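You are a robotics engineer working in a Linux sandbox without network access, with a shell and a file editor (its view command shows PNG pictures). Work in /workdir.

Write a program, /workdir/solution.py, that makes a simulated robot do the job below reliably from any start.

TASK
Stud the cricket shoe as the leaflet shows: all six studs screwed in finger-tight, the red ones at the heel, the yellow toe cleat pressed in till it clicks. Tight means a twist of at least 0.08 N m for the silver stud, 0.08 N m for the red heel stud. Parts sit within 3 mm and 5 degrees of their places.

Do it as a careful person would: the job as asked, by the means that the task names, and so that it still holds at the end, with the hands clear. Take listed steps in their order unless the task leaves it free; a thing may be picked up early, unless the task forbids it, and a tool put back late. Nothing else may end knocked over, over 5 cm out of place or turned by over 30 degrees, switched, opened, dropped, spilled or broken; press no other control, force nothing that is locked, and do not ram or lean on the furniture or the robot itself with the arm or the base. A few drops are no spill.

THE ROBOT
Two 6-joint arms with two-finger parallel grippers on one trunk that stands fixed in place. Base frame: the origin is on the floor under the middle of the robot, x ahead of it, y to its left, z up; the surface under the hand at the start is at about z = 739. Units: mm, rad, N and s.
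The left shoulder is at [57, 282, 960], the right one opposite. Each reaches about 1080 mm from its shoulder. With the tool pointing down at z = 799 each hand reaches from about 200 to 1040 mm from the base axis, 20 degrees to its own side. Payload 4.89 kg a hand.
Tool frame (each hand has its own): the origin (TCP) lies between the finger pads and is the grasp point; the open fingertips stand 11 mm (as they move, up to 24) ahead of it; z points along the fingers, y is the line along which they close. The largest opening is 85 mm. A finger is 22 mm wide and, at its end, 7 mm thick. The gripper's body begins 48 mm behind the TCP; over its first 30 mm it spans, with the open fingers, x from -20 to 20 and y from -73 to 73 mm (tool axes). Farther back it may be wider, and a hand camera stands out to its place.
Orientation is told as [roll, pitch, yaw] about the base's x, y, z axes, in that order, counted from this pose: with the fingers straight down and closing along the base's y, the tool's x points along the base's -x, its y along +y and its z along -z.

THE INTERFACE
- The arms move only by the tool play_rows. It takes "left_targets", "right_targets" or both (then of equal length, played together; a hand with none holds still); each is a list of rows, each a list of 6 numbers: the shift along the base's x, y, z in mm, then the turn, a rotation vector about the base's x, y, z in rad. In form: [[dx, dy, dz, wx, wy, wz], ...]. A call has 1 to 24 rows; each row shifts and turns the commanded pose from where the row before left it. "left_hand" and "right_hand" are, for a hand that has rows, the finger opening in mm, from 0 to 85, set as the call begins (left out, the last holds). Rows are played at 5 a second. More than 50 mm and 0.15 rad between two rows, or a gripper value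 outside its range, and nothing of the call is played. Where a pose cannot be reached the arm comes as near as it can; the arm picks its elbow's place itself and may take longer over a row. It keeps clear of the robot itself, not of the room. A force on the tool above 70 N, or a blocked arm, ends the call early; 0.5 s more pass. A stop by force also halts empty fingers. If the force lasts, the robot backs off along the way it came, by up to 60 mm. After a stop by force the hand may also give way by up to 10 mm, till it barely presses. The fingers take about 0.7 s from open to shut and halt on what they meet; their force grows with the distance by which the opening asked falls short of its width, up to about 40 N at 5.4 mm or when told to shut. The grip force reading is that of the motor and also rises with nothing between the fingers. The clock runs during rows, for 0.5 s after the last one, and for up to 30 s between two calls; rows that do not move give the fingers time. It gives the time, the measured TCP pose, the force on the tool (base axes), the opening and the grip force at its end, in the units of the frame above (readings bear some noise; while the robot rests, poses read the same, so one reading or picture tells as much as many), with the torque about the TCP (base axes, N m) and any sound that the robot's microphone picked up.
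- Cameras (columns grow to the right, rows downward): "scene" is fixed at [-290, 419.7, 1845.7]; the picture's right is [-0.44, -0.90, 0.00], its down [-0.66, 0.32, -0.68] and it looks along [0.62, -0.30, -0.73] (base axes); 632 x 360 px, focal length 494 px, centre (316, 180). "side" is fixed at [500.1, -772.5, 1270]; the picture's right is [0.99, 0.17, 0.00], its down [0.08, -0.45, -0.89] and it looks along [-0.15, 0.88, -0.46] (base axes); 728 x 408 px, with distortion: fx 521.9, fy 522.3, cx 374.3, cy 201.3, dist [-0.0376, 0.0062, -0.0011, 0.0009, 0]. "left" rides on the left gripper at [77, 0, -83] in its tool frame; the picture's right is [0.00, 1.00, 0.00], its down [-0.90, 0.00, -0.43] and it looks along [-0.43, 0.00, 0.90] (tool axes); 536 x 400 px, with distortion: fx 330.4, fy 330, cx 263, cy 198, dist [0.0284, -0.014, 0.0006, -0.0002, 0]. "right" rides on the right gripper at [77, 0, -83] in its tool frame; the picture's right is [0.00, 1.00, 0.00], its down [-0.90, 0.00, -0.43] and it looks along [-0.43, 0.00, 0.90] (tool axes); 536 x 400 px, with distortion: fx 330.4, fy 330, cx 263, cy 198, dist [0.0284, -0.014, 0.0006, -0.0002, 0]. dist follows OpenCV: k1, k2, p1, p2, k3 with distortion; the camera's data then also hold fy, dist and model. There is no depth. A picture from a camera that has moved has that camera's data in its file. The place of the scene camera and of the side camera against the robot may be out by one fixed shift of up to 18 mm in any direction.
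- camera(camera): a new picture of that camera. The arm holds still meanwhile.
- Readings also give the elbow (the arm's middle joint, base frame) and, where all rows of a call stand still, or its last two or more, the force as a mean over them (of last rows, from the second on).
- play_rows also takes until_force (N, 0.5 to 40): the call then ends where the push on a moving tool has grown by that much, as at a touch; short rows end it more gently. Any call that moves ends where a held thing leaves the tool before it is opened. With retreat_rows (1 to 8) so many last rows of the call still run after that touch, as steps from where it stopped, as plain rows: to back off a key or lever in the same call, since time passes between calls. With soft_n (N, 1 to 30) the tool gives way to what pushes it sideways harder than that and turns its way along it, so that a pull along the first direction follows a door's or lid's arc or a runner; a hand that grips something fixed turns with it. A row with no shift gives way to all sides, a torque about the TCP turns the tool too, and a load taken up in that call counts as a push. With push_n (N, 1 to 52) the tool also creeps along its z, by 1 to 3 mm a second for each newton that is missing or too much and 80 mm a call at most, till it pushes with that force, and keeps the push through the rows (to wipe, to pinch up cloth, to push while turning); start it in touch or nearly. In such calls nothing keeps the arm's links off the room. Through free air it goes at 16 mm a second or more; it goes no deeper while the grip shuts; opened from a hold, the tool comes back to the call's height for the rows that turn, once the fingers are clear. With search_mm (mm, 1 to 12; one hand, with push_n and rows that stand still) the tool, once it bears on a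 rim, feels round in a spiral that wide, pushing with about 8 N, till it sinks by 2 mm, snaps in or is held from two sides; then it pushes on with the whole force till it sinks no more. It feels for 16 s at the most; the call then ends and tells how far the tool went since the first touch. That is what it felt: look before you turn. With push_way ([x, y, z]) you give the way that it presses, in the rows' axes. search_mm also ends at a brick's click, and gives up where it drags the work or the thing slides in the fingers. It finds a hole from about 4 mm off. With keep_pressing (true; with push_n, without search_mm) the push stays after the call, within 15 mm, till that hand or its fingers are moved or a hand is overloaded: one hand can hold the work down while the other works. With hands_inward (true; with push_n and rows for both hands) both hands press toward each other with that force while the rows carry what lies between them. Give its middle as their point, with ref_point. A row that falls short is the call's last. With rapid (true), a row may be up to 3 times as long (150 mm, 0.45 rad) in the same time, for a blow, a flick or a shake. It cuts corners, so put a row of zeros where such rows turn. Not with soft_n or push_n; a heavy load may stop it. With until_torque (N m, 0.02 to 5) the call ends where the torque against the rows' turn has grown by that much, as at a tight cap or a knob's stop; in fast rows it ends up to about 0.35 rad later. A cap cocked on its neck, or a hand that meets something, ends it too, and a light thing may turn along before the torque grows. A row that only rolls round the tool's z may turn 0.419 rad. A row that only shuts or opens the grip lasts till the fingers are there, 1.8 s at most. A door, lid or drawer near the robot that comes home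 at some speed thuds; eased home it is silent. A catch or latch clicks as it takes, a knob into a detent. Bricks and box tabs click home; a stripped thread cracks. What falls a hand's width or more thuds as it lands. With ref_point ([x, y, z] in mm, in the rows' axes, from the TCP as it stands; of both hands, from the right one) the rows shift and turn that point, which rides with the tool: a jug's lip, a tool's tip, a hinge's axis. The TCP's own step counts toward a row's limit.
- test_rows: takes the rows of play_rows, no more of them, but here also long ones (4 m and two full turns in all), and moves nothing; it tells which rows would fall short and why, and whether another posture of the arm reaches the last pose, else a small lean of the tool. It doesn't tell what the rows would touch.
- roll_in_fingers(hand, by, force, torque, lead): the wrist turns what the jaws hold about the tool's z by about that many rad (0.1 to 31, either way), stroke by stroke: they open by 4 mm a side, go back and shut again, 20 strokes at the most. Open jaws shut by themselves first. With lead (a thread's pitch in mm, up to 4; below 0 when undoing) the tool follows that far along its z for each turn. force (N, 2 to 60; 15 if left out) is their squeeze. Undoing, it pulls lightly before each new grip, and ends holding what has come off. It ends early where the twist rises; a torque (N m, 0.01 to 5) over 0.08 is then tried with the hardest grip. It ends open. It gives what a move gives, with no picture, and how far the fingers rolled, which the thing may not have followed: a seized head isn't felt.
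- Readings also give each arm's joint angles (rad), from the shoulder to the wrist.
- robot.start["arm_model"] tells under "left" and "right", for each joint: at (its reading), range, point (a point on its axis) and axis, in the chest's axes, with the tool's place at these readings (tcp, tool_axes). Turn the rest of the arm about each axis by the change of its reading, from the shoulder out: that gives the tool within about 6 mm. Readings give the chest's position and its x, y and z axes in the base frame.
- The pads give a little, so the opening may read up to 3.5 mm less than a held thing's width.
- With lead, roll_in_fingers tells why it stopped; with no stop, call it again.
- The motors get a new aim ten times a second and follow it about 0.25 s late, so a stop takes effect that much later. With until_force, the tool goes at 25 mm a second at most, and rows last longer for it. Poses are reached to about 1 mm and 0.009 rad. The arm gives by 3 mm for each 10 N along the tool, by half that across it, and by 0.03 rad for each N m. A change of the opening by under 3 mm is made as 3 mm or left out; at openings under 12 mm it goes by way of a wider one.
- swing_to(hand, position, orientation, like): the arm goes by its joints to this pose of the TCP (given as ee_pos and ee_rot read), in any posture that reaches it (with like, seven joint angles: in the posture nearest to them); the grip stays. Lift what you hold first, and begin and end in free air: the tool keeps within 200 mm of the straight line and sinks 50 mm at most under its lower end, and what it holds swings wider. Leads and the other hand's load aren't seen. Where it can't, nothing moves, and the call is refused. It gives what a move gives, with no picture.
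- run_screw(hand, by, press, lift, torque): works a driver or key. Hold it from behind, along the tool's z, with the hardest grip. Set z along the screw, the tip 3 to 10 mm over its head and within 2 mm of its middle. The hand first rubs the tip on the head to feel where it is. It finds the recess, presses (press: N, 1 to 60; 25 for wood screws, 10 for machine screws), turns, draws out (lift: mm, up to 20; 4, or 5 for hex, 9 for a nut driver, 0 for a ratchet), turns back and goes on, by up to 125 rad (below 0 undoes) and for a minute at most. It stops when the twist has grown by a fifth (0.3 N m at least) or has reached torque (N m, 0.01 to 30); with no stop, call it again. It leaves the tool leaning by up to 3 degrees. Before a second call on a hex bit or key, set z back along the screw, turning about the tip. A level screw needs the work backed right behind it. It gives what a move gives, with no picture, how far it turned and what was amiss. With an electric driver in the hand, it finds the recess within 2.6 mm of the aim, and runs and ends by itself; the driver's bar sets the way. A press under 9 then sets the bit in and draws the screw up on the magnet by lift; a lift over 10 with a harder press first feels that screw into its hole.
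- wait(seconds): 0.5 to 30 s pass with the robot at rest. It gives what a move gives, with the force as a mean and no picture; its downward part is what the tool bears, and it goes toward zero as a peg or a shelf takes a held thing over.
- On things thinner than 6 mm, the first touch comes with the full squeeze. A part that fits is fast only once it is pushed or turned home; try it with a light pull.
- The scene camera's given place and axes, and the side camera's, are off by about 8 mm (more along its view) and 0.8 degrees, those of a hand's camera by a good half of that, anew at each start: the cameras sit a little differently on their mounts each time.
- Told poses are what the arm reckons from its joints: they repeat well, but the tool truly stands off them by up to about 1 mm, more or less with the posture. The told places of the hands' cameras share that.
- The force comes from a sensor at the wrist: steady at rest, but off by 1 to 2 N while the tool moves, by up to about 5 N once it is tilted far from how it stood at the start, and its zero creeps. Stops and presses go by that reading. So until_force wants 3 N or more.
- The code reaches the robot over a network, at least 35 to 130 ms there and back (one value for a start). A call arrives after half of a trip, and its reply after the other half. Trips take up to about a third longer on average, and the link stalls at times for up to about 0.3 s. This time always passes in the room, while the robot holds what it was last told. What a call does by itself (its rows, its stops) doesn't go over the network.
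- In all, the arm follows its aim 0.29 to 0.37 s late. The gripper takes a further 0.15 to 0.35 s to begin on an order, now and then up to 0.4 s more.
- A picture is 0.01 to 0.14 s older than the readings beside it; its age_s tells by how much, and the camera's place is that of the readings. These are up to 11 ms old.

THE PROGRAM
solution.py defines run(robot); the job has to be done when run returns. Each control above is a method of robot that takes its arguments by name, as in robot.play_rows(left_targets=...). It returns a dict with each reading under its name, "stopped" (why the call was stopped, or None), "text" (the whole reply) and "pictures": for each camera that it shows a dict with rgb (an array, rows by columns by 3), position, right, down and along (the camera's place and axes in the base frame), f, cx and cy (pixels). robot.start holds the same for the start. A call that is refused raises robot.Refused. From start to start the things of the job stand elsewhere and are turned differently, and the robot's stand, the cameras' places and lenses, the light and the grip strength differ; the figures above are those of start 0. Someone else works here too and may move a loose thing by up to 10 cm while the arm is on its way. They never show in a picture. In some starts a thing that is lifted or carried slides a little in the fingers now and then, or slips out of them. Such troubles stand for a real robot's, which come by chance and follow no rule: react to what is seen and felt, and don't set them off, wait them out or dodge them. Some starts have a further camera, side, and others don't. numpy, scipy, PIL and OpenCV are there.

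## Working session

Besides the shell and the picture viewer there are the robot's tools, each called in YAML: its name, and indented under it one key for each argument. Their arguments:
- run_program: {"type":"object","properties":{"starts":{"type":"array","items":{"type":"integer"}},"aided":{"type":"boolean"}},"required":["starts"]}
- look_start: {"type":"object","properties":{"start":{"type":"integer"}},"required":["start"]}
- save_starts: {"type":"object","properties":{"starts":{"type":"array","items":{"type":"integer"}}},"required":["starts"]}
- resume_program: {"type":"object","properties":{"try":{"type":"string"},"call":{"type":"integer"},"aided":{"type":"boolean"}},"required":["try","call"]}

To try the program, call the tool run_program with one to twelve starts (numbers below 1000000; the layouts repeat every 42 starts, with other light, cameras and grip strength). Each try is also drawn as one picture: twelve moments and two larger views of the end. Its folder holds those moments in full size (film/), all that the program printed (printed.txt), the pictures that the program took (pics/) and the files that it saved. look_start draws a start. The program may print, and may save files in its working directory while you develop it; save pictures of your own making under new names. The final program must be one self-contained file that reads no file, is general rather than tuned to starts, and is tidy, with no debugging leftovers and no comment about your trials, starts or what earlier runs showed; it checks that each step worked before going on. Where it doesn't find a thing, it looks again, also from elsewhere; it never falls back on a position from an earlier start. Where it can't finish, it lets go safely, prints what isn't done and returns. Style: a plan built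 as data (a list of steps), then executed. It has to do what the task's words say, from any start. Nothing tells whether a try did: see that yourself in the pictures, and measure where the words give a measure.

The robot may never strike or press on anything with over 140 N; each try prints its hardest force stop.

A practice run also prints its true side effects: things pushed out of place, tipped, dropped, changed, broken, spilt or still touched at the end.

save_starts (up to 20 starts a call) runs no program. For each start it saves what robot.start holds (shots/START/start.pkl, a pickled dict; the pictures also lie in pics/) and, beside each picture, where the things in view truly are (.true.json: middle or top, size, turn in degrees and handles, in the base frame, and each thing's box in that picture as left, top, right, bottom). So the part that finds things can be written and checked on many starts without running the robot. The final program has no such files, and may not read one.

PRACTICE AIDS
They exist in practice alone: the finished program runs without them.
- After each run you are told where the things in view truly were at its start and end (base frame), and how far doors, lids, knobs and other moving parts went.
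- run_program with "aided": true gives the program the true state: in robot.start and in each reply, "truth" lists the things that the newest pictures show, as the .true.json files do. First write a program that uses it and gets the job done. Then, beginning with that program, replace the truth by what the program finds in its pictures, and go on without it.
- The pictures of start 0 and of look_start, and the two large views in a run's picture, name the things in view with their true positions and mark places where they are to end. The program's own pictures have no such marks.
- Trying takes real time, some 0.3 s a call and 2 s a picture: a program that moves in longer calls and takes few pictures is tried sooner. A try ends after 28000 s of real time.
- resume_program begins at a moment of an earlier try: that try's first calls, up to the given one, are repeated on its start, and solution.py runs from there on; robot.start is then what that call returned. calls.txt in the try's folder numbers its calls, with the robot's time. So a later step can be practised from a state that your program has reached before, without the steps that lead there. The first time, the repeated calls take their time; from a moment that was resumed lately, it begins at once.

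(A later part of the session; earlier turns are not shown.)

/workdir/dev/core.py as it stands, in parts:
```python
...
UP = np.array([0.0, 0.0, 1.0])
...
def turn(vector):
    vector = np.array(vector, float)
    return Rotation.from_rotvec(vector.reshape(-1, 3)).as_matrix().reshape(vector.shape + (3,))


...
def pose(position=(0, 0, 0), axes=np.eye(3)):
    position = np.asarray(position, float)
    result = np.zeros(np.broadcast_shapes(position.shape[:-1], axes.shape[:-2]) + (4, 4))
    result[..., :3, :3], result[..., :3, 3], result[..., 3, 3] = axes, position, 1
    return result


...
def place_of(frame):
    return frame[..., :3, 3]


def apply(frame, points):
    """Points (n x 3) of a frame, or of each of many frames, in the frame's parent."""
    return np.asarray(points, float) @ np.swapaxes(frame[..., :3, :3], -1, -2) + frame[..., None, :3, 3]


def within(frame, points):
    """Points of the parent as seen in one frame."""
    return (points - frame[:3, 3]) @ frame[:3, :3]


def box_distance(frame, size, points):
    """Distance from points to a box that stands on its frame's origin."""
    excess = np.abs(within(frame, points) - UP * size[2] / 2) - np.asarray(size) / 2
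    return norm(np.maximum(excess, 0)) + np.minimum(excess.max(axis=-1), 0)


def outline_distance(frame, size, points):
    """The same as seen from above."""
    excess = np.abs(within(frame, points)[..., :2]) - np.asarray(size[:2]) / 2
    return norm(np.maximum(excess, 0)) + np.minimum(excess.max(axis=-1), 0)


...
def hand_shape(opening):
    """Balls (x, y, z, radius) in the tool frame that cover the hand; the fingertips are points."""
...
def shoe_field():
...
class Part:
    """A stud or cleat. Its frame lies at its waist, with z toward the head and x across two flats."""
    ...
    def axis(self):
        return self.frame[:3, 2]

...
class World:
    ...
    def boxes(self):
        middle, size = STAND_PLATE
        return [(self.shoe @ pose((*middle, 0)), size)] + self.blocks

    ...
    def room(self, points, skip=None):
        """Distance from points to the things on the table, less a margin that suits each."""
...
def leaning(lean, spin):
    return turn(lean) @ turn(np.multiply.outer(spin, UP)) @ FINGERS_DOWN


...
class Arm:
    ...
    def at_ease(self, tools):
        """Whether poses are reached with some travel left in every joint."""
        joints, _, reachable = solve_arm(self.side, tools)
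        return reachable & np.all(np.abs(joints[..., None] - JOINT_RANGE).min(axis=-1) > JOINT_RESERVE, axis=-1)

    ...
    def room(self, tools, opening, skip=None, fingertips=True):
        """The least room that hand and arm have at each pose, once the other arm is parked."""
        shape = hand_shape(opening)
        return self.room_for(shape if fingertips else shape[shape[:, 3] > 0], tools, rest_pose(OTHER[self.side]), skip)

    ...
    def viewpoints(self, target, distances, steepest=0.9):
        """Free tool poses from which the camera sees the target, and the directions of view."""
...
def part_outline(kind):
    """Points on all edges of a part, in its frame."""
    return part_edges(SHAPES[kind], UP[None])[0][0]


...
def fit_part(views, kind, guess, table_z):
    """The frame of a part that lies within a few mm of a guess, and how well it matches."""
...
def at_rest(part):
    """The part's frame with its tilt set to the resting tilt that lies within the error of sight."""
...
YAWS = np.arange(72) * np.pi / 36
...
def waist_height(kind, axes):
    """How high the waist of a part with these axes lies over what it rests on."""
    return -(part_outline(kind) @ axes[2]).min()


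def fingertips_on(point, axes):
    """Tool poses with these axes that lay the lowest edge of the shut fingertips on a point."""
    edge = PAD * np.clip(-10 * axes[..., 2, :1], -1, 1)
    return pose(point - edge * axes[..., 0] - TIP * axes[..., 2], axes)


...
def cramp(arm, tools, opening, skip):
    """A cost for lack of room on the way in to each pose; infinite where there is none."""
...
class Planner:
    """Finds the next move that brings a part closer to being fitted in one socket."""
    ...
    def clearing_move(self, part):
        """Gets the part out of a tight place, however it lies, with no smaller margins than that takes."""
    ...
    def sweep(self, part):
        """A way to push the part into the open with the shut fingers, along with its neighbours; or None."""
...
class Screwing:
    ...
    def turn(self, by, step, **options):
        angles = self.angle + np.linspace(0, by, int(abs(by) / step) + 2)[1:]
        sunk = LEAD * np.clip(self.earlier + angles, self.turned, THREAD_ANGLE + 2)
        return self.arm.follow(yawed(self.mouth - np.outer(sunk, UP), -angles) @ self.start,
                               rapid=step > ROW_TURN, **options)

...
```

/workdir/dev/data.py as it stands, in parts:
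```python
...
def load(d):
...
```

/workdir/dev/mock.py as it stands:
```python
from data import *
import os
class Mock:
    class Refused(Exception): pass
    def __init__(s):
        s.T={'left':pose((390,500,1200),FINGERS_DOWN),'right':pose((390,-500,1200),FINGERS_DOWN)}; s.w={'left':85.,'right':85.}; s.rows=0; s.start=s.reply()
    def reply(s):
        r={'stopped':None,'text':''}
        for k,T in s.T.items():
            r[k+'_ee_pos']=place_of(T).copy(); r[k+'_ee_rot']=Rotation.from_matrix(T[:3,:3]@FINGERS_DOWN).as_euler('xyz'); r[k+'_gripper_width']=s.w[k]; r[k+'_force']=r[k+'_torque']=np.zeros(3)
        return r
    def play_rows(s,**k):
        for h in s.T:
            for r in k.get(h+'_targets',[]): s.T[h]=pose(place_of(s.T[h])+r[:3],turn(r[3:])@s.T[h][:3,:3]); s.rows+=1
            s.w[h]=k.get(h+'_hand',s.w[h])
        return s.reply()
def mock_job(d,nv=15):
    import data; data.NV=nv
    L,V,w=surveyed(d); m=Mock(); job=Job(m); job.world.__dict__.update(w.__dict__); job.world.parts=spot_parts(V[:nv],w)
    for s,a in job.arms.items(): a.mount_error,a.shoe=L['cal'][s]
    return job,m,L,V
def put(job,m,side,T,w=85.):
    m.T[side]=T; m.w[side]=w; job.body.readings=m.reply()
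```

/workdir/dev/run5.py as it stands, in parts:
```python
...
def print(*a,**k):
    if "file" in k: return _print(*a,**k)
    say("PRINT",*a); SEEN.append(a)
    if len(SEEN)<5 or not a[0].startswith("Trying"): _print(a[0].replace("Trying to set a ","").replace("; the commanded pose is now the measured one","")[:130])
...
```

```bash
cd /workdir && cat > /tmp/t.py <<'EOF'
import sys; sys.path.insert(0,'/workdir/dev')
from mock import *
import core
job,m,L,V=mock_job('/workdir/runs/030_start29'); w=job.world; w.parts=[p for p in w.parts if p.kind!='silver']
L2,V2=load('/workdir/runs/033_start29')
f,s=fit_part(V2[-3:],'silver',np.array([488.5,74.6,757.7]),w.table_z); p=Part('silver',at_rest(Part('silver',f))); w.parts.append(p)
print(within(w.shoe,p.centre),p.axis@w.shoe[:3,:3])
for w.caution in 1,.1:
 for arm in job.arms.values():
  for op in 0,24:
    out=[]
    for lean in np.radians([-80,-75,-70,-63,-55,-45,45,55,63,70,75,80]):
        T=fingertips_on(p.centre-UP*3,w.shoe[:3,:3]@turn(np.outer(YAWS,UP))@leaning(np.array([0,lean,0]),0))
        c=cramp(arm,T,op,p); out.append('%d:%d/%d/%d'%(round(np.degrees(lean)),np.isfinite(c).sum(),(arm.room(T,op,p)>0).sum(),arm.at_ease(T).sum()))
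    print(w.caution,arm.side,op,*out)
EOF
python /tmp/t.py
```

```text
[-34.45  -6.36  20.01] [-0.43  0.89 -0.16]
1 left 0 -80:0/0/4 -75:0/0/10 -70:0/0/21 -63:0/0/32 -55:0/0/46 -45:0/0/60 45:0/0/66 55:0/0/59 63:0/0/50 70:0/0/44 75:0/0/37 80:0/0/36
1 left 24 -80:0/0/4 -75:0/0/10 -70:0/0/21 -63:0/0/32 -55:0/0/46 -45:0/0/60 45:0/0/66 55:0/0/59 63:0/0/50 70:0/0/44 75:0/0/37 80:0/0/36
1 right 0 -80:0/0/5 -75:0/0/12 -70:0/0/27 -63:0/0/40 -55:0/0/52 -45:0/0/61 45:0/0/65 55:0/0/60 63:0/0/42 70:0/0/31 75:0/0/20 80:0/0/14
1 right 24 -80:0/0/5 -75:0/0/12 -70:0/0/27 -63:0/0/40 -55:0/0/52 -45:0/0/61 45:0/0/65 55:0/0/60 63:0/0/42 70:0/0/31 75:0/0/20 80:0/0/14
0.1 left 0 -80:0/0/4 -75:0/0/10 -70:0/0/21 -63:0/0/32 -55:0/0/46 -45:0/0/60 45:0/0/66 55:0/0/59 63:0/0/50 70:0/0/44 75:0/0/37 80:0/0/36
0.1 left 24 -80:0/0/4 -75:0/0/10 -70:0/0/21 -63:0/0/32 -55:0/0/46 -45:0/0/60 45:0/0/66 55:0/0/59 63:0/0/50 70:0/0/44 75:0/0/37 80:0/0/36
0.1 right 0 -80:0/0/5 -75:0/0/12 -70:0/0/27 -63:0/0/40 -55:0/0/52 -45:0/0/61 45:0/0/65 55:0/0/60 63:0/0/42 70:0/0/31 75:0/0/20 80:0/0/14
0.1 right 24 -80:0/0/5 -75:0/0/12 -70:0/0/27 -63:0/0/40 -55:0/0/52 -45:0/0/61 45:0/0/65 55:0/0/60 63:0/0/42 70:0/0/31 75:0/0/20 80:0/0/14
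```

```bash
cd /workdir && python - <<'EOF'
s=open('/tmp/t.py').read().split('for w.caution')[0]+'''
w.caution=.1
for arm in job.arms.values():
    for lean in np.radians([-55,-45,45,55,63,70,78]):
        T=fingertips_on(p.centre-UP*3,w.shoe[:3,:3]@turn(np.outer(YAWS,UP))@leaning(np.array([0,lean,0]),0))
        r=arm.room(T,0,p); k=r.argmax(); S=hand_shape(0); C=apply(T[k],S[:,:3]); q=w.room(C,p)-S[:,3]
        hand=(w.room(apply(T,S[:,:3]),p)-S[:,3]).min(1)
        print(arm.side,round(np.degrees(lean)),'room %.0f'%r[k],'z',T[k,:3,2]@w.shoe[:3,:3],'hand %.0f'%q.min(),S[q.argmin()],within(w.shoe,C[q.argmin()]).round(),'best hand %.0f'%hand.max(),T[hand.argmax(),:3,2]@w.shoe[:3,:3])
'''
open('/tmp/t2.py','w').write(s)
EOF
python /tmp/t2.py
```

```text
[-34.45  -6.36  20.01] [-0.43  0.89 -0.16]
left -55 room -8 z [-0.14  0.81 -0.57] hand -8 [  0.    8.  -23.7  18. ] [-37. -40.  54.] best hand -8 [-0.14  0.81 -0.57]
left -45 room -16 z [ 0.12  0.7  -0.71] hand -16 [  0.    8.  -23.7  18. ] [-47. -31.  59.] best hand -16 [ 0.12  0.7  -0.71]
left 45 room -20 z [-0.18 -0.68 -0.71] hand -20 [  81.    0. -102.   24.] [-28.  17. 171.] best hand -20 [-0.18 -0.68 -0.71]
left 55 room -12 z [ 0.14  0.81 -0.57] hand -10 [  81.    0. -102.   24.] [-43. -56. 165.] best hand -10 [ 0.14  0.81 -0.57]
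left 63 room -16 z [ 0.45 -0.77 -0.45] hand -16 [  0.  10. -48.  21.] [-73.  40.  60.] best hand -0 [-0.3   0.84 -0.45]
left 70 room -20 z [-0.66 -0.66 -0.34] hand -20 [  81.    0. -102.   24.] [ 27.  55. 147.] best hand 3 [ 0.08  0.94 -0.34]
left 78 room -24 z [-0.97 -0.09 -0.21] hand -24 [  81.    0. -102.   24.] [ 70.   3. 133.] best hand 5 [ 0.    0.98 -0.21]
right -55 room -8 z [-0.14  0.81 -0.57] hand -8 [  0.    8.  -23.7  18. ] [-37. -40.  54.] best hand -8 [-0.14  0.81 -0.57]
right -45 room -16 z [ 0.12  0.7  -0.71] hand -16 [  0.    8.  -23.7  18. ] [-47. -31.  59.] best hand -16 [ 0.12  0.7  -0.71]
right 45 room -20 z [-0.18 -0.68 -0.71] hand -20 [  81.    0. -102.   24.] [-28.  17. 171.] best hand -20 [-0.18 -0.68 -0.71]
right 55 room -10 z [ 0.14  0.81 -0.57] hand -10 [  81.    0. -102.   24.] [-43. -56. 165.] best hand -10 [ 0.14  0.81 -0.57]
right 63 room -21 z [-0.45 -0.77 -0.45] hand -20 [  81.    0. -102.   24.] [  1.  55. 156.] best hand -0 [-0.3   0.84 -0.45]
right 70 room -24 z [-0.94 -0.   -0.34] hand -24 [  81.    0. -102.   24.] [ 53.  -6. 147.] best hand 3 [ 0.08  0.94 -0.34]
right 78 room -24 z [-0.89 -0.41 -0.21] hand -24 [  81.    0. -102.   24.] [ 60.  38. 133.] best hand 5 [ 0.    0.98 -0.21]
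```

```bash
cd /workdir && cat > dev/t_map.py <<'EOF'
from mock import *
from multiprocessing import Pool
cv2.setNumThreads(1)
def one(d):
    job,m,L,V=mock_job(d); w=job.world; w.parts=[]; rows=[d[-7:]+' shoe x %.0f'%w.shoe[0,3]]
    rnd=np.random.default_rng(1); P=Planner(w,list(job.arms.values()),'near front','silver'); k='silver'
    for y in (110,85,62,35,0,-20,-38,-62):
        row='%4d '%y
        for x in range(-240,241,40):
            R=Rotation.from_euler('ZYZ',[rnd.uniform(0,6.3),np.radians(99),0]).as_matrix()
            loc=np.array([x,y,waist_height(k,R)]); f=pose(apply(w.shoe,[loc])[0],R); on=[s[2] for b,s in w.boxes() if outline_distance(b,s,place_of(f))<-4]
            if on: f[2,3]+=on[0]+.01; loc[2]+=on[0]
            gap=min(box_distance(b,s,apply(f,part_outline(k))).min() for b,s in w.boxes()); cl=w.clutter(loc*(1,1,0))
            if gap<0 or cl<6 or w.shoe_field(loc)<8: row+=' #'; continue
            p=Part(k,f); w.parts=[p]
            nv=max(len(a.viewpoints(p.centre,(165,215,280,360),steepest=1.3)[0]) for a in job.arms.values())
            row+=(' ' if nv>=3 else '?')+('c' if P.clearing_move(p) else 's' if P.sweep(p) else '.')
        rows.append(row)
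    return rows
with Pool(2) as p: R=p.map(one,['/workdir/runs/'+a for a in sys.argv[1:]])
for r in zip(*R): print(*['%-34s'%a for a in r])
EOF
cd dev; time python t_map.py 030_start29 028_start28 028_start20 028_start22
```

```text
start29 shoe x 496                 start28 shoe x 720                 start20 shoe x 820                 start22 shoe x 555                
 110  c c c c c c c c c c c c c     110  c c . # # # . . c c c c c     110  c c c c . . . . c c c c c     110  c c c c c c c c c c c c c   
  85  c c c c c c c c c c c c c      85  c c . # # . . c c c c c c      85  c c c . . . . c c c c c c      85  c c c c c c c c c c c c c   
  62  c c c c c c . c c c c c c      62  c c c . . . . c c c c c c      62  c c c . . . . . c c c c c      62  c c c . . . . c c c c c c   
  35  c c c . . . . . c c c c c      35  c c . . . . . . . c c c c      35  c c . . . . . . . . c c c      35  c c c . . . . . . c c c c   
   0  c c c # # . . . . c c c c       0  c c c # # . . . . c c c c       0  c c c # # . . . . c c c c       0  c c c # # . . . . c c c c   
 -20  c c c . # . . . c c c c c     -20  c c c . # . . . c c c c c     -20  c c c . # . . . c c c c c     -20  c c c . # . . . c c c c c   
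 -38  c c c c c c c c c c c c c     -38  c c c c c c c c c c c c c     -38  c c c c c c c c c c c c c     -38  c c c c c c c c c c c c c   
 -62  c c c c c c c c c c c c c     -62  c c c c c c c c c c c c c     -62  c c c c c c c c c c c c c     -62  c c c c c c c c c c c c c   
real	3m52.676s
user	6m47.976s
sys	0m6.312s
```

```bash
cd /workdir && cat dev/build.sh && wc -l src/*.py && cat src/a_base.py src/b_world.py
```

```text
#!/bin/sh
# usage: build.sh [dev run file]
cd /workdir
cat src/[a-y]_*.py > dev/core.py
if [ -n "$1" ]; then cat dev/core.py dev/hooks.py "$@" > solution.py; else cat dev/core.py src/z_run.py > solution.py; fi
  262 src/a_base.py
  418 src/b_world.py
   95 src/c_shoe.py
  182 src/d_survey.py
  167 src/e_pose.py
  220 src/f_plan.py
  145 src/g_fasten.py
  286 src/h_job.py
   38 src/z_run.py
 1813 total
"""Stud a cricket shoe: screw in four silver and two red studs, then press in the toe cleat.

Everything is found with the hand cameras, which are first calibrated on the shoe's sockets.
A part that lies on its side is stood up before it is fitted. Lengths are in mm, angles in
rad, and a pose is a 4 x 4 matrix in the base frame.
"""
import heapq
from collections import namedtuple
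from dataclasses import dataclass
from functools import lru_cache
from itertools import combinations, permutations, product

import cv2
import numpy as np
from scipy import ndimage
from scipy.optimize import least_squares
from scipy.spatial.transform import Rotation
from scipy.stats import theilslopes

# ---------------------------------------------------------------- shapes of the things

# The shoe's frame lies on the table under the middle of the sockets, with x toward the toe.
SOCKETS = {
    "near ball": (6.99, -29.44), "far ball": (6.41, 31.45),
    "near front": (54.91, -27.0), "far front": (54.38, 26.93),
    "near heel": (-109.87, -23.63), "far heel": (-110.33, 22.34),
    "toe": (97.52, -0.64),
}
SOCKET_HEIGHT = 172.0
SOCKET_POINTS = np.array([(*xy, SOCKET_HEIGHT) for xy in SOCKETS.values()])
SHANK_PATCH = (-51.0, 1.0)
# Along the shoe: x, half the width at the sole, half the width at the underside, height of that.
SHOE_SECTIONS = np.array([(-155, 10, 8, 42), (-145, 26, 14, 42), (-125, 40, 28, 54), (-100, 44, 36, 58),
                          (-45, 44, 34, 58), (-20, 47, 26, 58), (0, 50, 22, 67), (40, 53, 20, 89),
                          (80, 46, 20, 103), (105, 31, 18, 112), (122, 12, 8, 120)], float)
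SHOE_WELT = 138.0       # height from which the shoe has its full width
STAND_POST = -94.0      # its place along the shoe
STAND_PLATE = ((-65.5, 0.0), (160.0, 100.0, 11.0))
PLATE_BOLTS = [(x, y, 13.0) for x in (-65.0, 65.0) for y in (-36.0, 36.0)]
BLOCK_LENGTHS, BLOCK_WIDTH, BLOCK_HEIGHT, HOLE_PITCH = (175.0, 130.0), 44.0, 18.0, 45.0
TALLEST_THING, LEAFLET_SLOPE = 275.0, 2.1
ROUGH_TABLE_Z = 739.0

# A part is a stack of pieces, each (from, to, radius there, radius here), measured from the
# tip of its stem. A stud's third piece is six-sided, with that radius at its corners.
Shape = namedtuple("Shape", "pieces threaded resting_tilts")
STUD_BASE = [(0, 5.5, 2.3, 2.3), (5.5, 7, 8.85, 8.85), (7, 16, 8.66, 8.66)]
SHAPES = {
    "silver": Shape(np.array(STUD_BASE + [(16, 19.3, 6.8, 5)]), True, np.radians([0, 37, 99, 127, 180])),
    "red": Shape(np.array(STUD_BASE + [(16, 24.3, 6.7, 4.7)]), True, np.radians([0, 37, 99, 113, 180])),
    "yellow": Shape(np.array([(0, 5, 2.4, 2.4), (5, 14.8, 7.3, 7.3), (14.8, 18, 7.3, 4.9)]), False,
                    np.radians([0, 43, 90, 126, 180])),
}
WAIST = 11.5        # from the tip of a part's stem to where it is held

TIP = 24.3          # fingertips ahead of the TCP when the jaws are nearly shut
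PAD = 11.0          # half the width of a finger pad
WIDEST_OPENING = 85.0
EMPTY = 12.0        # jaws that shut further than this hold no part
UP = np.array([0.0, 0.0, 1.0])
FINGERS_DOWN = np.diag([-1.0, 1.0, -1.0])


class Trouble(Exception):
    """A step did not go as planned; it may be tried again."""


# ---------------------------------------------------------------- geometry

def norm(v):
    return np.linalg.norm(v, axis=-1)


def unit(v):
    return v / np.maximum(norm(v), 1e-9)[..., None]


def dot(a, b):
    return np.sum(a * b, axis=-1)


def wrap(angle, period=2 * np.pi):
    return (angle + period / 2) % period - period / 2


def ramp(value, none, full):
    return np.clip((value - none) / (full - none), 0, 1)


def heading(angle):
    return np.stack([np.cos(angle), np.sin(angle), np.zeros_like(angle)], axis=-1)


def grid(*axes):
    """All combinations of the axes' values, one to a row."""
    return np.stack(np.meshgrid(*axes, indexing="ij"), axis=-1).reshape(-1, len(axes)).astype(float)


def square(half, step):
    """Rows and columns of level points around the origin."""
    offsets = np.arange(-half, half + step / 2, step)
    return grid(offsets, offsets, [0]).reshape(len(offsets), len(offsets), 3)


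def turn(vector):
    vector = np.array(vector, float)
    return Rotation.from_rotvec(vector.reshape(-1, 3)).as_matrix().reshape(vector.shape + (3,))


def turn_between(start, end):
    """Rotation vectors, in base axes, that take poses `start` to poses `end`."""
    return Rotation.from_matrix(end[..., :3, :3] @ np.swapaxes(start[..., :3, :3], -1, -2)).as_rotvec()


def swing(start, end):
    """The smallest rotation vector that takes one direction to another."""
    axis = np.cross(start, end)
    return unit(axis) * np.arctan2(norm(axis), dot(start, end))[..., None]


def pose(position=(0, 0, 0), axes=np.eye(3)):
    position = np.asarray(position, float)
    result = np.zeros(np.broadcast_shapes(position.shape[:-1], axes.shape[:-2]) + (4, 4))
    result[..., :3, :3], result[..., :3, 3], result[..., 3, 3] = axes, position, 1
    return result


def yawed(position, yaw):
    return pose(position, turn(np.multiply.outer(yaw, UP)))


def shifted(frame, by):
    return pose(frame[..., :3, 3] + by, frame[..., :3, :3])


def place_of(frame):
    return frame[..., :3, 3]


def apply(frame, points):
    """Points (n x 3) of a frame, or of each of many frames, in the frame's parent."""
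    return np.asarray(points, float) @ np.swapaxes(frame[..., :3, :3], -1, -2) + frame[..., None, :3, 3]


def within(frame, points):
    """Points of the parent as seen in one frame."""
    return (points - frame[:3, 3]) @ frame[:3, :3]


def box_distance(frame, size, points):
    """Distance from points to a box that stands on its frame's origin."""
    excess = np.abs(within(frame, points) - UP * size[2] / 2) - np.asarray(size) / 2
    return norm(np.maximum(excess, 0)) + np.minimum(excess.max(axis=-1), 0)


def outline_distance(frame, size, points):
    """The same as seen from above."""
    excess = np.abs(within(frame, points)[..., :2]) - np.asarray(size[:2]) / 2
    return norm(np.maximum(excess, 0)) + np.minimum(excess.max(axis=-1), 0)


# ---------------------------------------------------------------- the robot's own shape

ARM_BASE = np.array([60.0, -420.0, 960.0])      # of the right arm; the left is its mirror image
UPPER_ARM, FOREARM, WRIST_OFFSET, WRIST_LINK, TOOL_LENGTH = 425.0, 392.0, 134.0, 100.0, 242.0
JOINT_RANGE = np.array([(-2.0, 2.0), (-1.3, 1.85), (0.16, 2.7), (0.3, 4.3), (0.3, 2.53), (-2.98, 2.98)])
JOINT_RESERVE = np.array([0.1, 0.1, 0.12, 0.1, 0.03, 0.12])
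LINK_RADII = np.array([60, 62, 70, 48, 48, 50, 75, 75, 62, 80], float)
TRUNK = [(pose((60, 0, 700)), (230, 1080, 100)), (pose((-35, 0, 700)), (80, 80, 700)),
         (pose((0, 0, 1380)), (200, 260, 200)),
         (pose((60, 420, 700)), (150, 150, 340)), (pose((60, -420, 700)), (150, 150, 340))]
CAMERA_MOUNT = pose((77.0, 0, -82.6), turn((0, -0.4445, 0)) @ turn((0, 0, np.pi / 2)))
# Straight edges of the wide open fingers that their camera sees against the background.
FINGER_EDGES = np.array([np.multiply(ends, (1, sign, 1)) for sign in (1, -1) for ends in (
    [(-5, 42.6, 11.35), (5, 42.6, 11.35)], [(-11, 42.6, -14), (-11, 42.6, 2)], [(9.6, 44.2, 9.6), (9.6, 47.8, 9.6)])])


def mirror(side):
    return np.array([1.0, 1.0 if side == "right" else -1.0, 1.0])


def solve_arm(side, tools):
    """For tool poses: joint angles, centres of balls that cover the links, and reachability."""
    flip = mirror(side)
    x, z = tools[..., :3, 0] * flip, tools[..., :3, 2] * flip
    wrist = place_of(tools) * flip - TOOL_LENGTH * z - ARM_BASE
    radius = np.maximum(norm(wrist[..., :2]), WRIST_OFFSET)
    pan = np.arctan2(wrist[..., 1], wrist[..., 0]) - np.arcsin(WRIST_OFFSET / radius)
    ahead, aside = heading(pan), heading(pan + np.pi / 2)
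    link = unit(np.cross(z, aside))
    bend = wrist - WRIST_LINK * link
    out, high = dot(bend, ahead), bend[..., 2]
    elbow = np.arccos(np.clip((out ** 2 + high ** 2 - UPPER_ARM ** 2 - FOREARM ** 2)
                              / (2 * UPPER_ARM * FOREARM), -1, 1))
    lift = np.arctan2(out, high) - np.arctan2(FOREARM * np.sin(elbow), UPPER_ARM + FOREARM * np.cos(elbow))
    joints = np.stack([pan, lift, elbow, lift + elbow + np.arctan2(link[..., 2], dot(link, ahead)),
                       np.arccos(np.clip(dot(z, aside), -1, 1)),
                       np.arctan2(dot(np.cross(x, link), z), -dot(link, x))], axis=-1)
    knee = UPPER_ARM * (np.sin(lift)[..., None] * ahead + np.cos(lift)[..., None] * UP)
    end, offset = bend - 127 * aside, WRIST_OFFSET * aside
    balls = [wrist, bend] + [end + (knee - end) * t for t in (0, 0.25, 0.5, 0.75, 1)]
    balls += [knee + offset, knee / 2 + offset, offset]
    reachable = np.all((joints > JOINT_RANGE[:, 0]) & (joints < JOINT_RANGE[:, 1]), axis=-1) & (radius > 220)
    return joints, (np.stack(balls, axis=-2) + ARM_BASE) * flip, reachable


def hand_shape(opening):
    """Balls (x, y, z, radius) in the tool frame that cover the hand; the fingertips are points."""
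    half = opening / 2
    tip = TIP - np.interp(opening, (18, 30, 50, 85), (0, 0.8, 3.3, 13.3))
    finger = [(x, half + y, tip - z, 0) for x, y, z in
              product(np.linspace(-PAD, PAD, 5), (0, 7), (0, 6, 13, 21, 30))]
    finger += [(x, half + 13.5, tip - z, 0) for x, z in product((-7.5, 0, 7.5), (5, 13, 21, 30))]
    finger += [(0, half + 8, tip - 48, 18), (0, half + 24, tip - 50, 12), (0, half / 2 + 43, -50, 13),
               (0, 60 + half / 6, -73, 13), (0, half / 2 + 10, -48, 21), (0, 22, -78, 26)]
    body = [(0, 0, -122, 45), (0, 0, -155, 43), (0, 0, -195, 45), (-43, 0, -95, 24),
            (-43, 0, -113, 24), (81, 0, -102, 24), (55, 0, -118, 14)]
    return np.vstack([finger, np.multiply(finger, (1, -1, 1, 1)), body])


# ---------------------------------------------------------------- pictures

class View:
    """A picture together with its camera's lens and pose."""

    def __init__(self, picture, tool=None, opening=None):
        self.raw = np.asarray(picture["rgb"], np.uint8)
        self.lens = np.array([[picture["f"], 0, picture["cx"]],
                              [0, picture.get("fy", picture["f"]), picture["cy"]], [0, 0, 1]])
        self.distortion = np.array(picture.get("dist", np.zeros(5)), float)
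        axes = np.array([picture["right"], picture["down"], picture["along"]], float).T
        self.told = pose(picture["position"], Rotation.from_matrix(axes).as_matrix())
        self.frame = self.told
        self.tool, self.opening = tool, opening

    @property
    def rgb(self):
        return np.float32(self.raw)

    def project(self, points):
        local = within(self.frame, points)
        depth = np.maximum(local[..., 2], 1.0)
        x, y = np.clip(local[..., 0] / depth, -1.3, 1.3), np.clip(local[..., 1] / depth, -1.3, 1.3)
        k1, k2, p1, p2, k3 = self.distortion
        r2 = x * x + y * y
        gain = 1 + r2 * (k1 + r2 * (k2 + r2 * k3)) + 2 * (p1 * y + p2 * x)
        return np.stack([self.lens[0, 0] * (x * gain + p2 * r2) + self.lens[0, 2],
                         self.lens[1, 1] * (y * gain + p1 * r2) + self.lens[1, 2]], axis=-1)

    def rays(self, pixels):
        pixels = np.array(pixels, float).reshape(-1, 1, 2)
        flat = cv2.undistortPoints(pixels, self.lens, self.distortion).reshape(-1, 2)
        return unit(np.c_[flat, np.ones(len(flat))] @ self.frame[:3, :3].T)

    def on_level(self, pixels, z):
        rays, eye = self.rays(pixels), place_of(self.frame)
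        return eye + rays * ((z - eye[2]) / np.minimum(rays[:, 2], -1e-3))[:, None]

    def sample(self, image, points):
        """Values of an image made from this picture at points (rows x columns x 3); 0 outside."""
        return cv2.remap(np.asarray(image, np.float32), self.project(points).astype(np.float32),
                         None, cv2.INTER_LINEAR)


# ---------------------------------------------------------------- what is in the way

class Field:
    """Distance to the filled cells of a grid."""

    def __init__(self, corner, step, filled):
        self.corner, self.step = np.asarray(corner, float), step
        self.table = (ndimage.distance_transform_edt(~filled) * step).astype(np.float32)

    def __call__(self, points):
        cells = np.rint((points - self.corner) / self.step).astype(int)
        inside = np.clip(cells, 0, np.array(self.table.shape) - 1)
        above = np.maximum(cells[..., 2] - inside[..., 2], 0) * self.step
        return self.table[inside[..., 0], inside[..., 1], inside[..., 2]] + above


def shoe_field():
    x, y, z = np.ogrid[-260:230:2.5, -160:160:2.5, 0:280:2.5]
    wide, narrow, underside = (np.interp(x, SHOE_SECTIONS[:, 0], column, -1, -1) for column in SHOE_SECTIONS.T[1:])
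    half_width = narrow + (wide - narrow) * np.sin(np.pi / 2 * ramp(z, underside, SHOE_WELT))
    filled = (np.abs(y) <= half_width) & (z >= underside) & (z <= SOCKET_HEIGHT - 4)
    post = (np.hypot(x - STAND_POST, y) < np.interp(z, (12, 26), (29, 18))) & (z < 70)
    return Field((-260, -160, 0), 2.5, filled | post)


@dataclass(eq=False)
class Part:
    """A stud or cleat. Its frame lies at its waist, with z toward the head and x across two flats."""
    kind: str
    frame: np.ndarray
    failures: int = 0
    handled: bool = False

    @property
    def centre(self):
        return place_of(self.frame)

    @property
    def axis(self):
        return self.frame[:3, 2]

    @property
    def tilt(self):
        return np.arccos(np.clip(self.axis[2], -1, 1))


class World:
    """What is known of the table and the things on it."""

    def __init__(self):
        self.shoe = None            # the shoe's frame
        self.shoe_field = shoe_field()
        self.clutter = None         # Field of the things that don't belong to the job
        self.table_edge = None      # a frame on the table's front edge, y pointing inward
        self.blocks = []            # (frame, size)
        self.parts = []             # loose studs and cleats
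        self.fitted = {}            # socket name: part
        self.empty_places = []      # where a part seemed to be and a close look showed none
        self.caution = 1.0          # scales the margins that are kept to the things

    @property
    def table_z(self):
        return ROUGH_TABLE_Z + 15 if self.shoe is None else self.shoe[2, 3]

    def boxes(self):
        middle, size = STAND_PLATE
        return [(self.shoe @ pose((*middle, 0)), size)] + self.blocks

    def knows(self, spot, skip=None):
        """Whether a spot in the pictures is one of the known loose parts."""
        return any(part is not skip and norm(part.centre - spot.centre) < 14 for part in self.parts)
< truncated lines 352-391 >
...m yields
OTHER = {"left": "right", "right": "left"}


def rest_pose(side):
    return pose(np.array([390.0, -500.0, 1200.0]) * mirror(side), FINGERS_DOWN)


def backed(tools, far=BACK_OFF):
    return shifted(tools, UP * LIFT - far * tools[..., :3, 2])


def lean_and_spin(tool):
    lean = swing(-UP, tool[:3, 2])
    rest = turn(lean).T @ tool[:3, :3] @ FINGERS_DOWN
    return lean, np.arctan2(rest[1, 0], rest[0, 0])


def leaning(lean, spin):
    return turn(lean) @ turn(np.multiply.outer(spin, UP)) @ FINGERS_DOWN


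def rows_between(starts, ends):
    return np.concatenate([place_of(ends) - place_of(starts), turn_between(starts, ends)], axis=-1)


def moved(start, rows):
    return pose(place_of(start) + rows[..., :3], turn(rows[..., 3:]) @ start[:3, :3])


def nearest_on(way, tool):
    """The pose on a way that lies nearest to a tool pose."""
    scale = np.repeat([1, 100], 3)
    rows, rests = rows_between(way[:-1], way[1:]) * scale, rows_between(way[:-1], tool) * scale
    done = rows * np.clip(dot(rests, rows) / (dot(rows, rows) + 1e-9), 0, 1)[:, None]
    row = norm(rests - done).argmin()
    return moved(way[row], done[row] / scale)


class Body:
    """The link to the robot, with its latest readings and what it has heard."""

    def __init__(self, robot):
        self.robot, self.readings, self.sounds = robot, robot.start, ""

    def call(self, control, **arguments):
        try:
            reply = getattr(self.robot, control)(**arguments)
        except self.robot.Refused as refusal:
            raise Trouble(f"{control} was refused: {refusal}") from refusal
        if "left_ee_pos" in reply:
            self.readings = reply
        self.sounds += str(reply.get("heard", ""))
        return reply

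    def tool(self, side):
        axes = Rotation.from_euler("xyz", self.readings[f"{side}_ee_rot"]).as_matrix() @ FINGERS_DOWN
        return pose(self.readings[f"{side}_ee_pos"], axes)


class Arm:
    def __init__(self, body, world, side):
        self.body, self.world, self.side = body, world, side
        self.mount_error = np.eye(4)    # where the camera truly sits, in its told frame
        self.shoe = None                # the shoe's frame as this arm reckons it
        self.table_colour = None        # as this hand's camera sees it
        self.aim = self.tool            # the commanded pose, from which the next row counts
        self.is_down = False            # whether the fingertips are down at the table or a socket
        self.load = None                # the part between the fingers, in the tool's frame
        self.random = np.random.default_rng(1)

    @property
    def tool(self):
        return self.body.tool(self.side)

    @property
    def opening(self):
        return self.reading("gripper_width")

    def reading(self, name):
        return np.asarray(self.body.readings[f"{self.side}_{name}"], float)

    # What can be reached.

    def at_ease(self, tools):
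        """Whether poses are reached with some travel left in every joint."""
        joints, _, reachable = solve_arm(self.side, tools)
        return reachable & np.all(np.abs(joints[..., None] - JOINT_RANGE).min(axis=-1) > JOINT_RESERVE, axis=-1)

    def effort(self, tools, start=None):
        """Roughly how many seconds the way to each pose takes."""
        start = self.tool if start is None else start
        change = solve_arm(self.side, tools)[0] - solve_arm(self.side, start)[0]
        return 0.2 * np.maximum(np.abs(change).max(axis=-1) / ROW_TURN,
                                norm(place_of(tools) - place_of(start)) / ROW_SHIFT)

    def room(self, tools, opening, skip=None, fingertips=True):
        """The least room that hand and arm have at each pose, once the other arm is parked."""
        shape = hand_shape(opening)
        return self.room_for(shape if fingertips else shape[shape[:, 3] > 0], tools, rest_pose(OTHER[self.side]), skip)

    def room_now(self, tools):
        """The same as things stand, with what the hand holds."""
        shape = hand_shape(self.opening)
        shape = np.vstack([shape, (*self.load.centre, 13)]) if self.load else shape
        return self.room_for(shape, tools, self.body.tool(OTHER[self.side]))

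    def room_for(self, shape, tools, idle, skip=None):
        result = np.full(len(tools), -1e3)
        _, links, reachable = solve_arm(self.side, tools)
        centres = np.concatenate([apply(tools[reachable], shape[:, :3]), links[reachable, :6]], axis=1)
        radii = np.r_[shape[:, 3], LINK_RADII[:6]]
        room = self.world.room(centres, skip) - radii
        over_table = centres[..., 2] - self.world.table_z - radii
        room = np.minimum(room, np.where(radii > 0, over_table - 0.12 * radii, (over_table + BRUSH + 0.9) * 30))
        bulky = radii > 20
        own = self.room_to_robot(centres[:, bulky], links[reachable], idle) - radii[bulky]
        result[reachable] = np.minimum(room.min(axis=1), own.min(axis=1))
        return result

    def room_to_robot(self, centres, links, idle):
        """Distance from balls of the hand, followed by six of the arm, to the rest of the robot."""
        balls = np.vstack([solve_arm(OTHER[self.side], idle)[1], apply(idle, [(0, 0, -30), (0, 0, -120)])])
        room = (norm(centres[:, :, None] - balls) - np.r_[LINK_RADII, 80, 100] - 25).min(axis=2)
        for frame, size in TRUNK:
            room = np.minimum(room, box_distance(frame, size, centres) - 15)
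        to_links = norm(centres[:, :, None] - links[:, None]) - LINK_RADII
        room = np.minimum(room, to_links[:, :, 9] - 10)
        room[:, :-3] = np.minimum(room[:, :-3], to_links[:, :-3, 8] - 5)
        room[:, :-6] = np.minimum(room[:, :-6], to_links[:, :-6, 3:6].min(axis=2))
        return room

    # Finding a way.

    def leg(self, start, end, needed):
        """Row poses of a straight way between two poses, slow where it is tight; None if it is blocked."""
        (lean0, spin0), (lean1, spin1) = lean_and_spin(start), lean_and_spin(end)
        short = wrap(spin1 - spin0)
        for spin in (short, short - np.copysign(2 * np.pi, short)):
            rows = int(np.ceil(max(norm(place_of(end) - place_of(start)) / ROW_SHIFT,
                                   np.hypot(norm(lean1 - lean0), spin) / ROW_TURN, 1)))
            while True:
                t = np.linspace(0, 1, 3 * rows + 1)
                poses = pose(place_of(start) + np.outer(t, place_of(end) - place_of(start)),
                             leaning(lean0 + np.outer(t, lean1 - lean0), spin0 + t * spin))
                if norm(turn_between(poses[:-3:3], poses[3::3])).max() <= ROW_TURN + 0.005:
                    break
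                rows += 1
            joints = solve_arm(self.side, poses)[0]
            if np.abs(np.diff(joints, axis=0)).max() < 0.3:
                room = self.room_now(poses[1:-1])
                if np.all(room >= needed(poses[1:-1])):
                    return list(poses[(np.arange(len(poses)) % 3 == 0) | np.r_[False, room < 16, False]][1:])
        return None

    def route(self, goal, margin):
        """Row poses of a free way to the goal, the quickest through scattered way points; or None."""
        start = self.aim
        ends = np.array([start, goal])
        tight = np.maximum(self.room_now(ends), -20) - 1.5

        def needed(poses):
            away = norm(place_of(poses)[:, None] - place_of(ends))
            return np.minimum((tight + away * margin / 180).min(axis=1), margin)

        direct = self.leg(start, goal, needed)
        if direct and self.fall_risk(ends).max() < 1.5:
            return direct
        scattered = [self.way_points(start, goal)] + ([self.low_points(start, goal)] if self.load else [])
        nodes = np.concatenate([ends] + [points[self.room_now(points) >= needed(points)][:70] for points in scattered])
        time = self.effort(nodes[:, None], nodes[None]) + 0.4
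        time += norm(place_of(nodes)[:, None] - place_of(nodes)) / 400
        cost = time * (1 + np.add.outer(self.fall_risk(nodes), self.fall_risk(nodes)))
        ways, queue = {0: []}, [(cost[0, n] + time[n, 1], cost[0, n], n, 0) for n in range(1, len(nodes))]
        heapq.heapify(queue)
        while queue:
            _, spent, node, previous = heapq.heappop(queue)
            leg = None if node in ways else self.leg(nodes[previous], nodes[node], needed)
            if leg and node == 1:
                return ways[previous] + leg
            if leg:
                ways[node] = ways[previous] + leg + leg[-1:]
                for following in set(range(len(nodes))) - set(ways):
                    total = spent + cost[node, following]
                    heapq.heappush(queue, (total + time[following, 1], total, following, node))
        return None

    def fall_risk(self, tools):
        """A weight for carrying a part high up or near the table's edge, where a fall would lose it."""
        if not self.load:
            return np.zeros(len(tools))
        _, inward, height = within(self.world.table_edge, place_of(tools @ self.load.frame)).T
        return 4 * ramp(height, 50, 200) + 10 * ramp(inward, 70, 0)

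    def low_points(self, start, goal):
        points = self.way_points(start, goal)
        points[:, 2, 3] = min(start[2, 3], goal[2, 3]) + 12
        return pose(place_of(points), self.random.permutation(points)[:, :3, :3])

    def way_points(self, start, goal, count=240):
        (lean0, spin0), (lean1, spin1) = lean_and_spin(start), lean_and_spin(goal)
        random = self.random
        t = np.clip(random.uniform(-0.5, 1.5, (count, 1)), 0, 1)
        wild = random.uniform(0, 1, (count, 1)) ** 2
        places = place_of(start) + t * (place_of(goal) - place_of(start))
        places += np.outer(random.uniform(0, 280, count), UP)
        places += wild * random.uniform((-260, -160, 0), (120, 160, 100), (count, 3))
        leans = (lean0 + t * (lean1 - lean0)) * (1 - wild)
        spins = np.where(t[:, 0] < 0.5, spin0, spin1) + wild[:, 0] * random.uniform(-1.5, 1.5, count)
        backed = [shifted(end, way * far) for end in (start, goal)
                  for way in (UP, -end[:3, 2]) for far in (50, 120, 200)]
        return np.concatenate([backed, pose(places, leaning(leans, spins))])

    # Moving.

    def follow(self, poses, **options):
        """Moves through poses, one to a row; tells whether a force or torque that was asked for stopped it."""
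        for first in range(0, len(poses), 24):
            way = np.array([self.aim, *poses[first:first + 24]])
            way[:, :3, 3] = place_of(way).round(1)      # the robot takes shifts in tenths of a mm
            options[f"{self.side}_targets"] = rows_between(way[:-1], way[1:]).tolist()
            stopped = self.body.call("play_rows", **options)["stopped"]
            if stopped:
                self.aim = nearest_on(way, self.tool) if "row's line" in stopped else self.tool
                if "asked" not in stopped:
                    raise Trouble(f"the {self.side} hand was stopped: {stopped}")
                return True
            self.aim = way[-1]
        return False

    def grip(self, opening):
        self.follow([self.aim], **{f"{self.side}_hand": float(opening)})
        return self.opening

    def travel(self, goal):
        way = self.route(goal, 22.0) or self.route(goal, 10.0) or self.route(goal, 2.0)
        if not way:
            raise Trouble(f"the {self.side} hand has no free way")
        self.follow(way + [goal])
        if norm(place_of(self.tool) - place_of(goal)) > 4:
            self.aim = self.tool
            raise Trouble(f"the {self.side} hand did not get to its aim")
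        self.aim = moved(self.aim, 0.25 * rows_between(self.aim, self.tool))   # keeps the reckoning from drifting

    def glide(self, goal, step=12.0, **options):
        """A straight move in rows of the given length."""
        row = rows_between(self.aim, goal)
        count = int(np.ceil(max(norm(row[:3]) / step, norm(row[3:]) / ROW_TURN, 1)))
        return self.follow([*moved(self.aim, np.outer(np.arange(1, count + 1) / count, row)), goal], **options)

    def come_down(self, goal, beyond=0.0):
        """Goes to just over a goal and feels its way down; tells whether it touched something."""
        self.is_down = True
        if self.glide(shifted(goal, UP * LIFT), until_force=6):
            raise Trouble(f"the {self.side} hand met something on its way in")
        return self.glide(shifted(goal, -UP * beyond), 0.8, until_force=3.5)

    def withdraw(self):
        self.follow([shifted(self.aim, UP * 2)] + [backed(self.aim, BACK_OFF * k / 3) for k in (0, 0, 1, 2, 3)])
        self.is_down = False

    def release(self):
        """Lets go of the part, notes where it was left, and backs off."""
        part = self.load
        self.grip(np.ptp(apply(part.frame, part_outline(part.kind))[:, 1]) + 9)
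        self.load, part.frame = None, self.tool @ part.frame
        self.withdraw()

    def feel(self, point):
        """The torque on the resting tool about the upright through a point, as a mean of some readings."""
        samples = []
        for _ in range(3):
            self.body.call("wait", seconds=0.5)
            lever = (place_of(self.tool) - point) / 1000
            samples.append(self.reading("torque")[2] + np.cross(lever, self.reading("mean force"))[2])
        return np.mean(samples)

    def look(self):
        view = View(self.body.call("camera", camera=self.side)["pictures"][self.side], self.tool, self.opening)
        view.frame = view.told @ self.mount_error
        return view

    def look_from(self, tools, cost):
        """Looks from one of the poses that cost least; gives its index and the view."""
        if not len(tools):
            raise Trouble(f"the {self.side} hand has nowhere to look from")
        best = np.argmin(cost + self.random.uniform(0, 0.15, len(tools)))
        self.travel(tools[best])
        return best, self.look()

    def park(self):
        if norm(place_of(self.tool) - place_of(rest_pose(self.side))) > 10:
            self.travel(rest_pose(self.side))

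    def viewpoints(self, target, distances, steepest=0.9):
        """Free tool poses from which the camera sees the target, and the directions of view."""
        slant, bearing, roll, distance = grid(np.arange(0.08, steepest, 0.19), np.arange(12) * np.pi / 6,
                                              np.arange(12) * np.pi / 6, distances).T
        axes = leaning(slant[:, None] * heading(bearing), roll)
        sight = axes[:, :, 2]
        cameras = pose(target - sight * distance[:, None], axes @ turn((-0.1, 0, 0)))
        tools = cameras @ np.linalg.inv(CAMERA_MOUNT)
        room = self.room(tools, self.opening)
        good = self.at_ease(tools) & self.world.in_sight(place_of(cameras), target)
        good &= room > (30 if np.sum(good & (room > 30)) > 60 else 15)
        return tools[good], sight[good]
```

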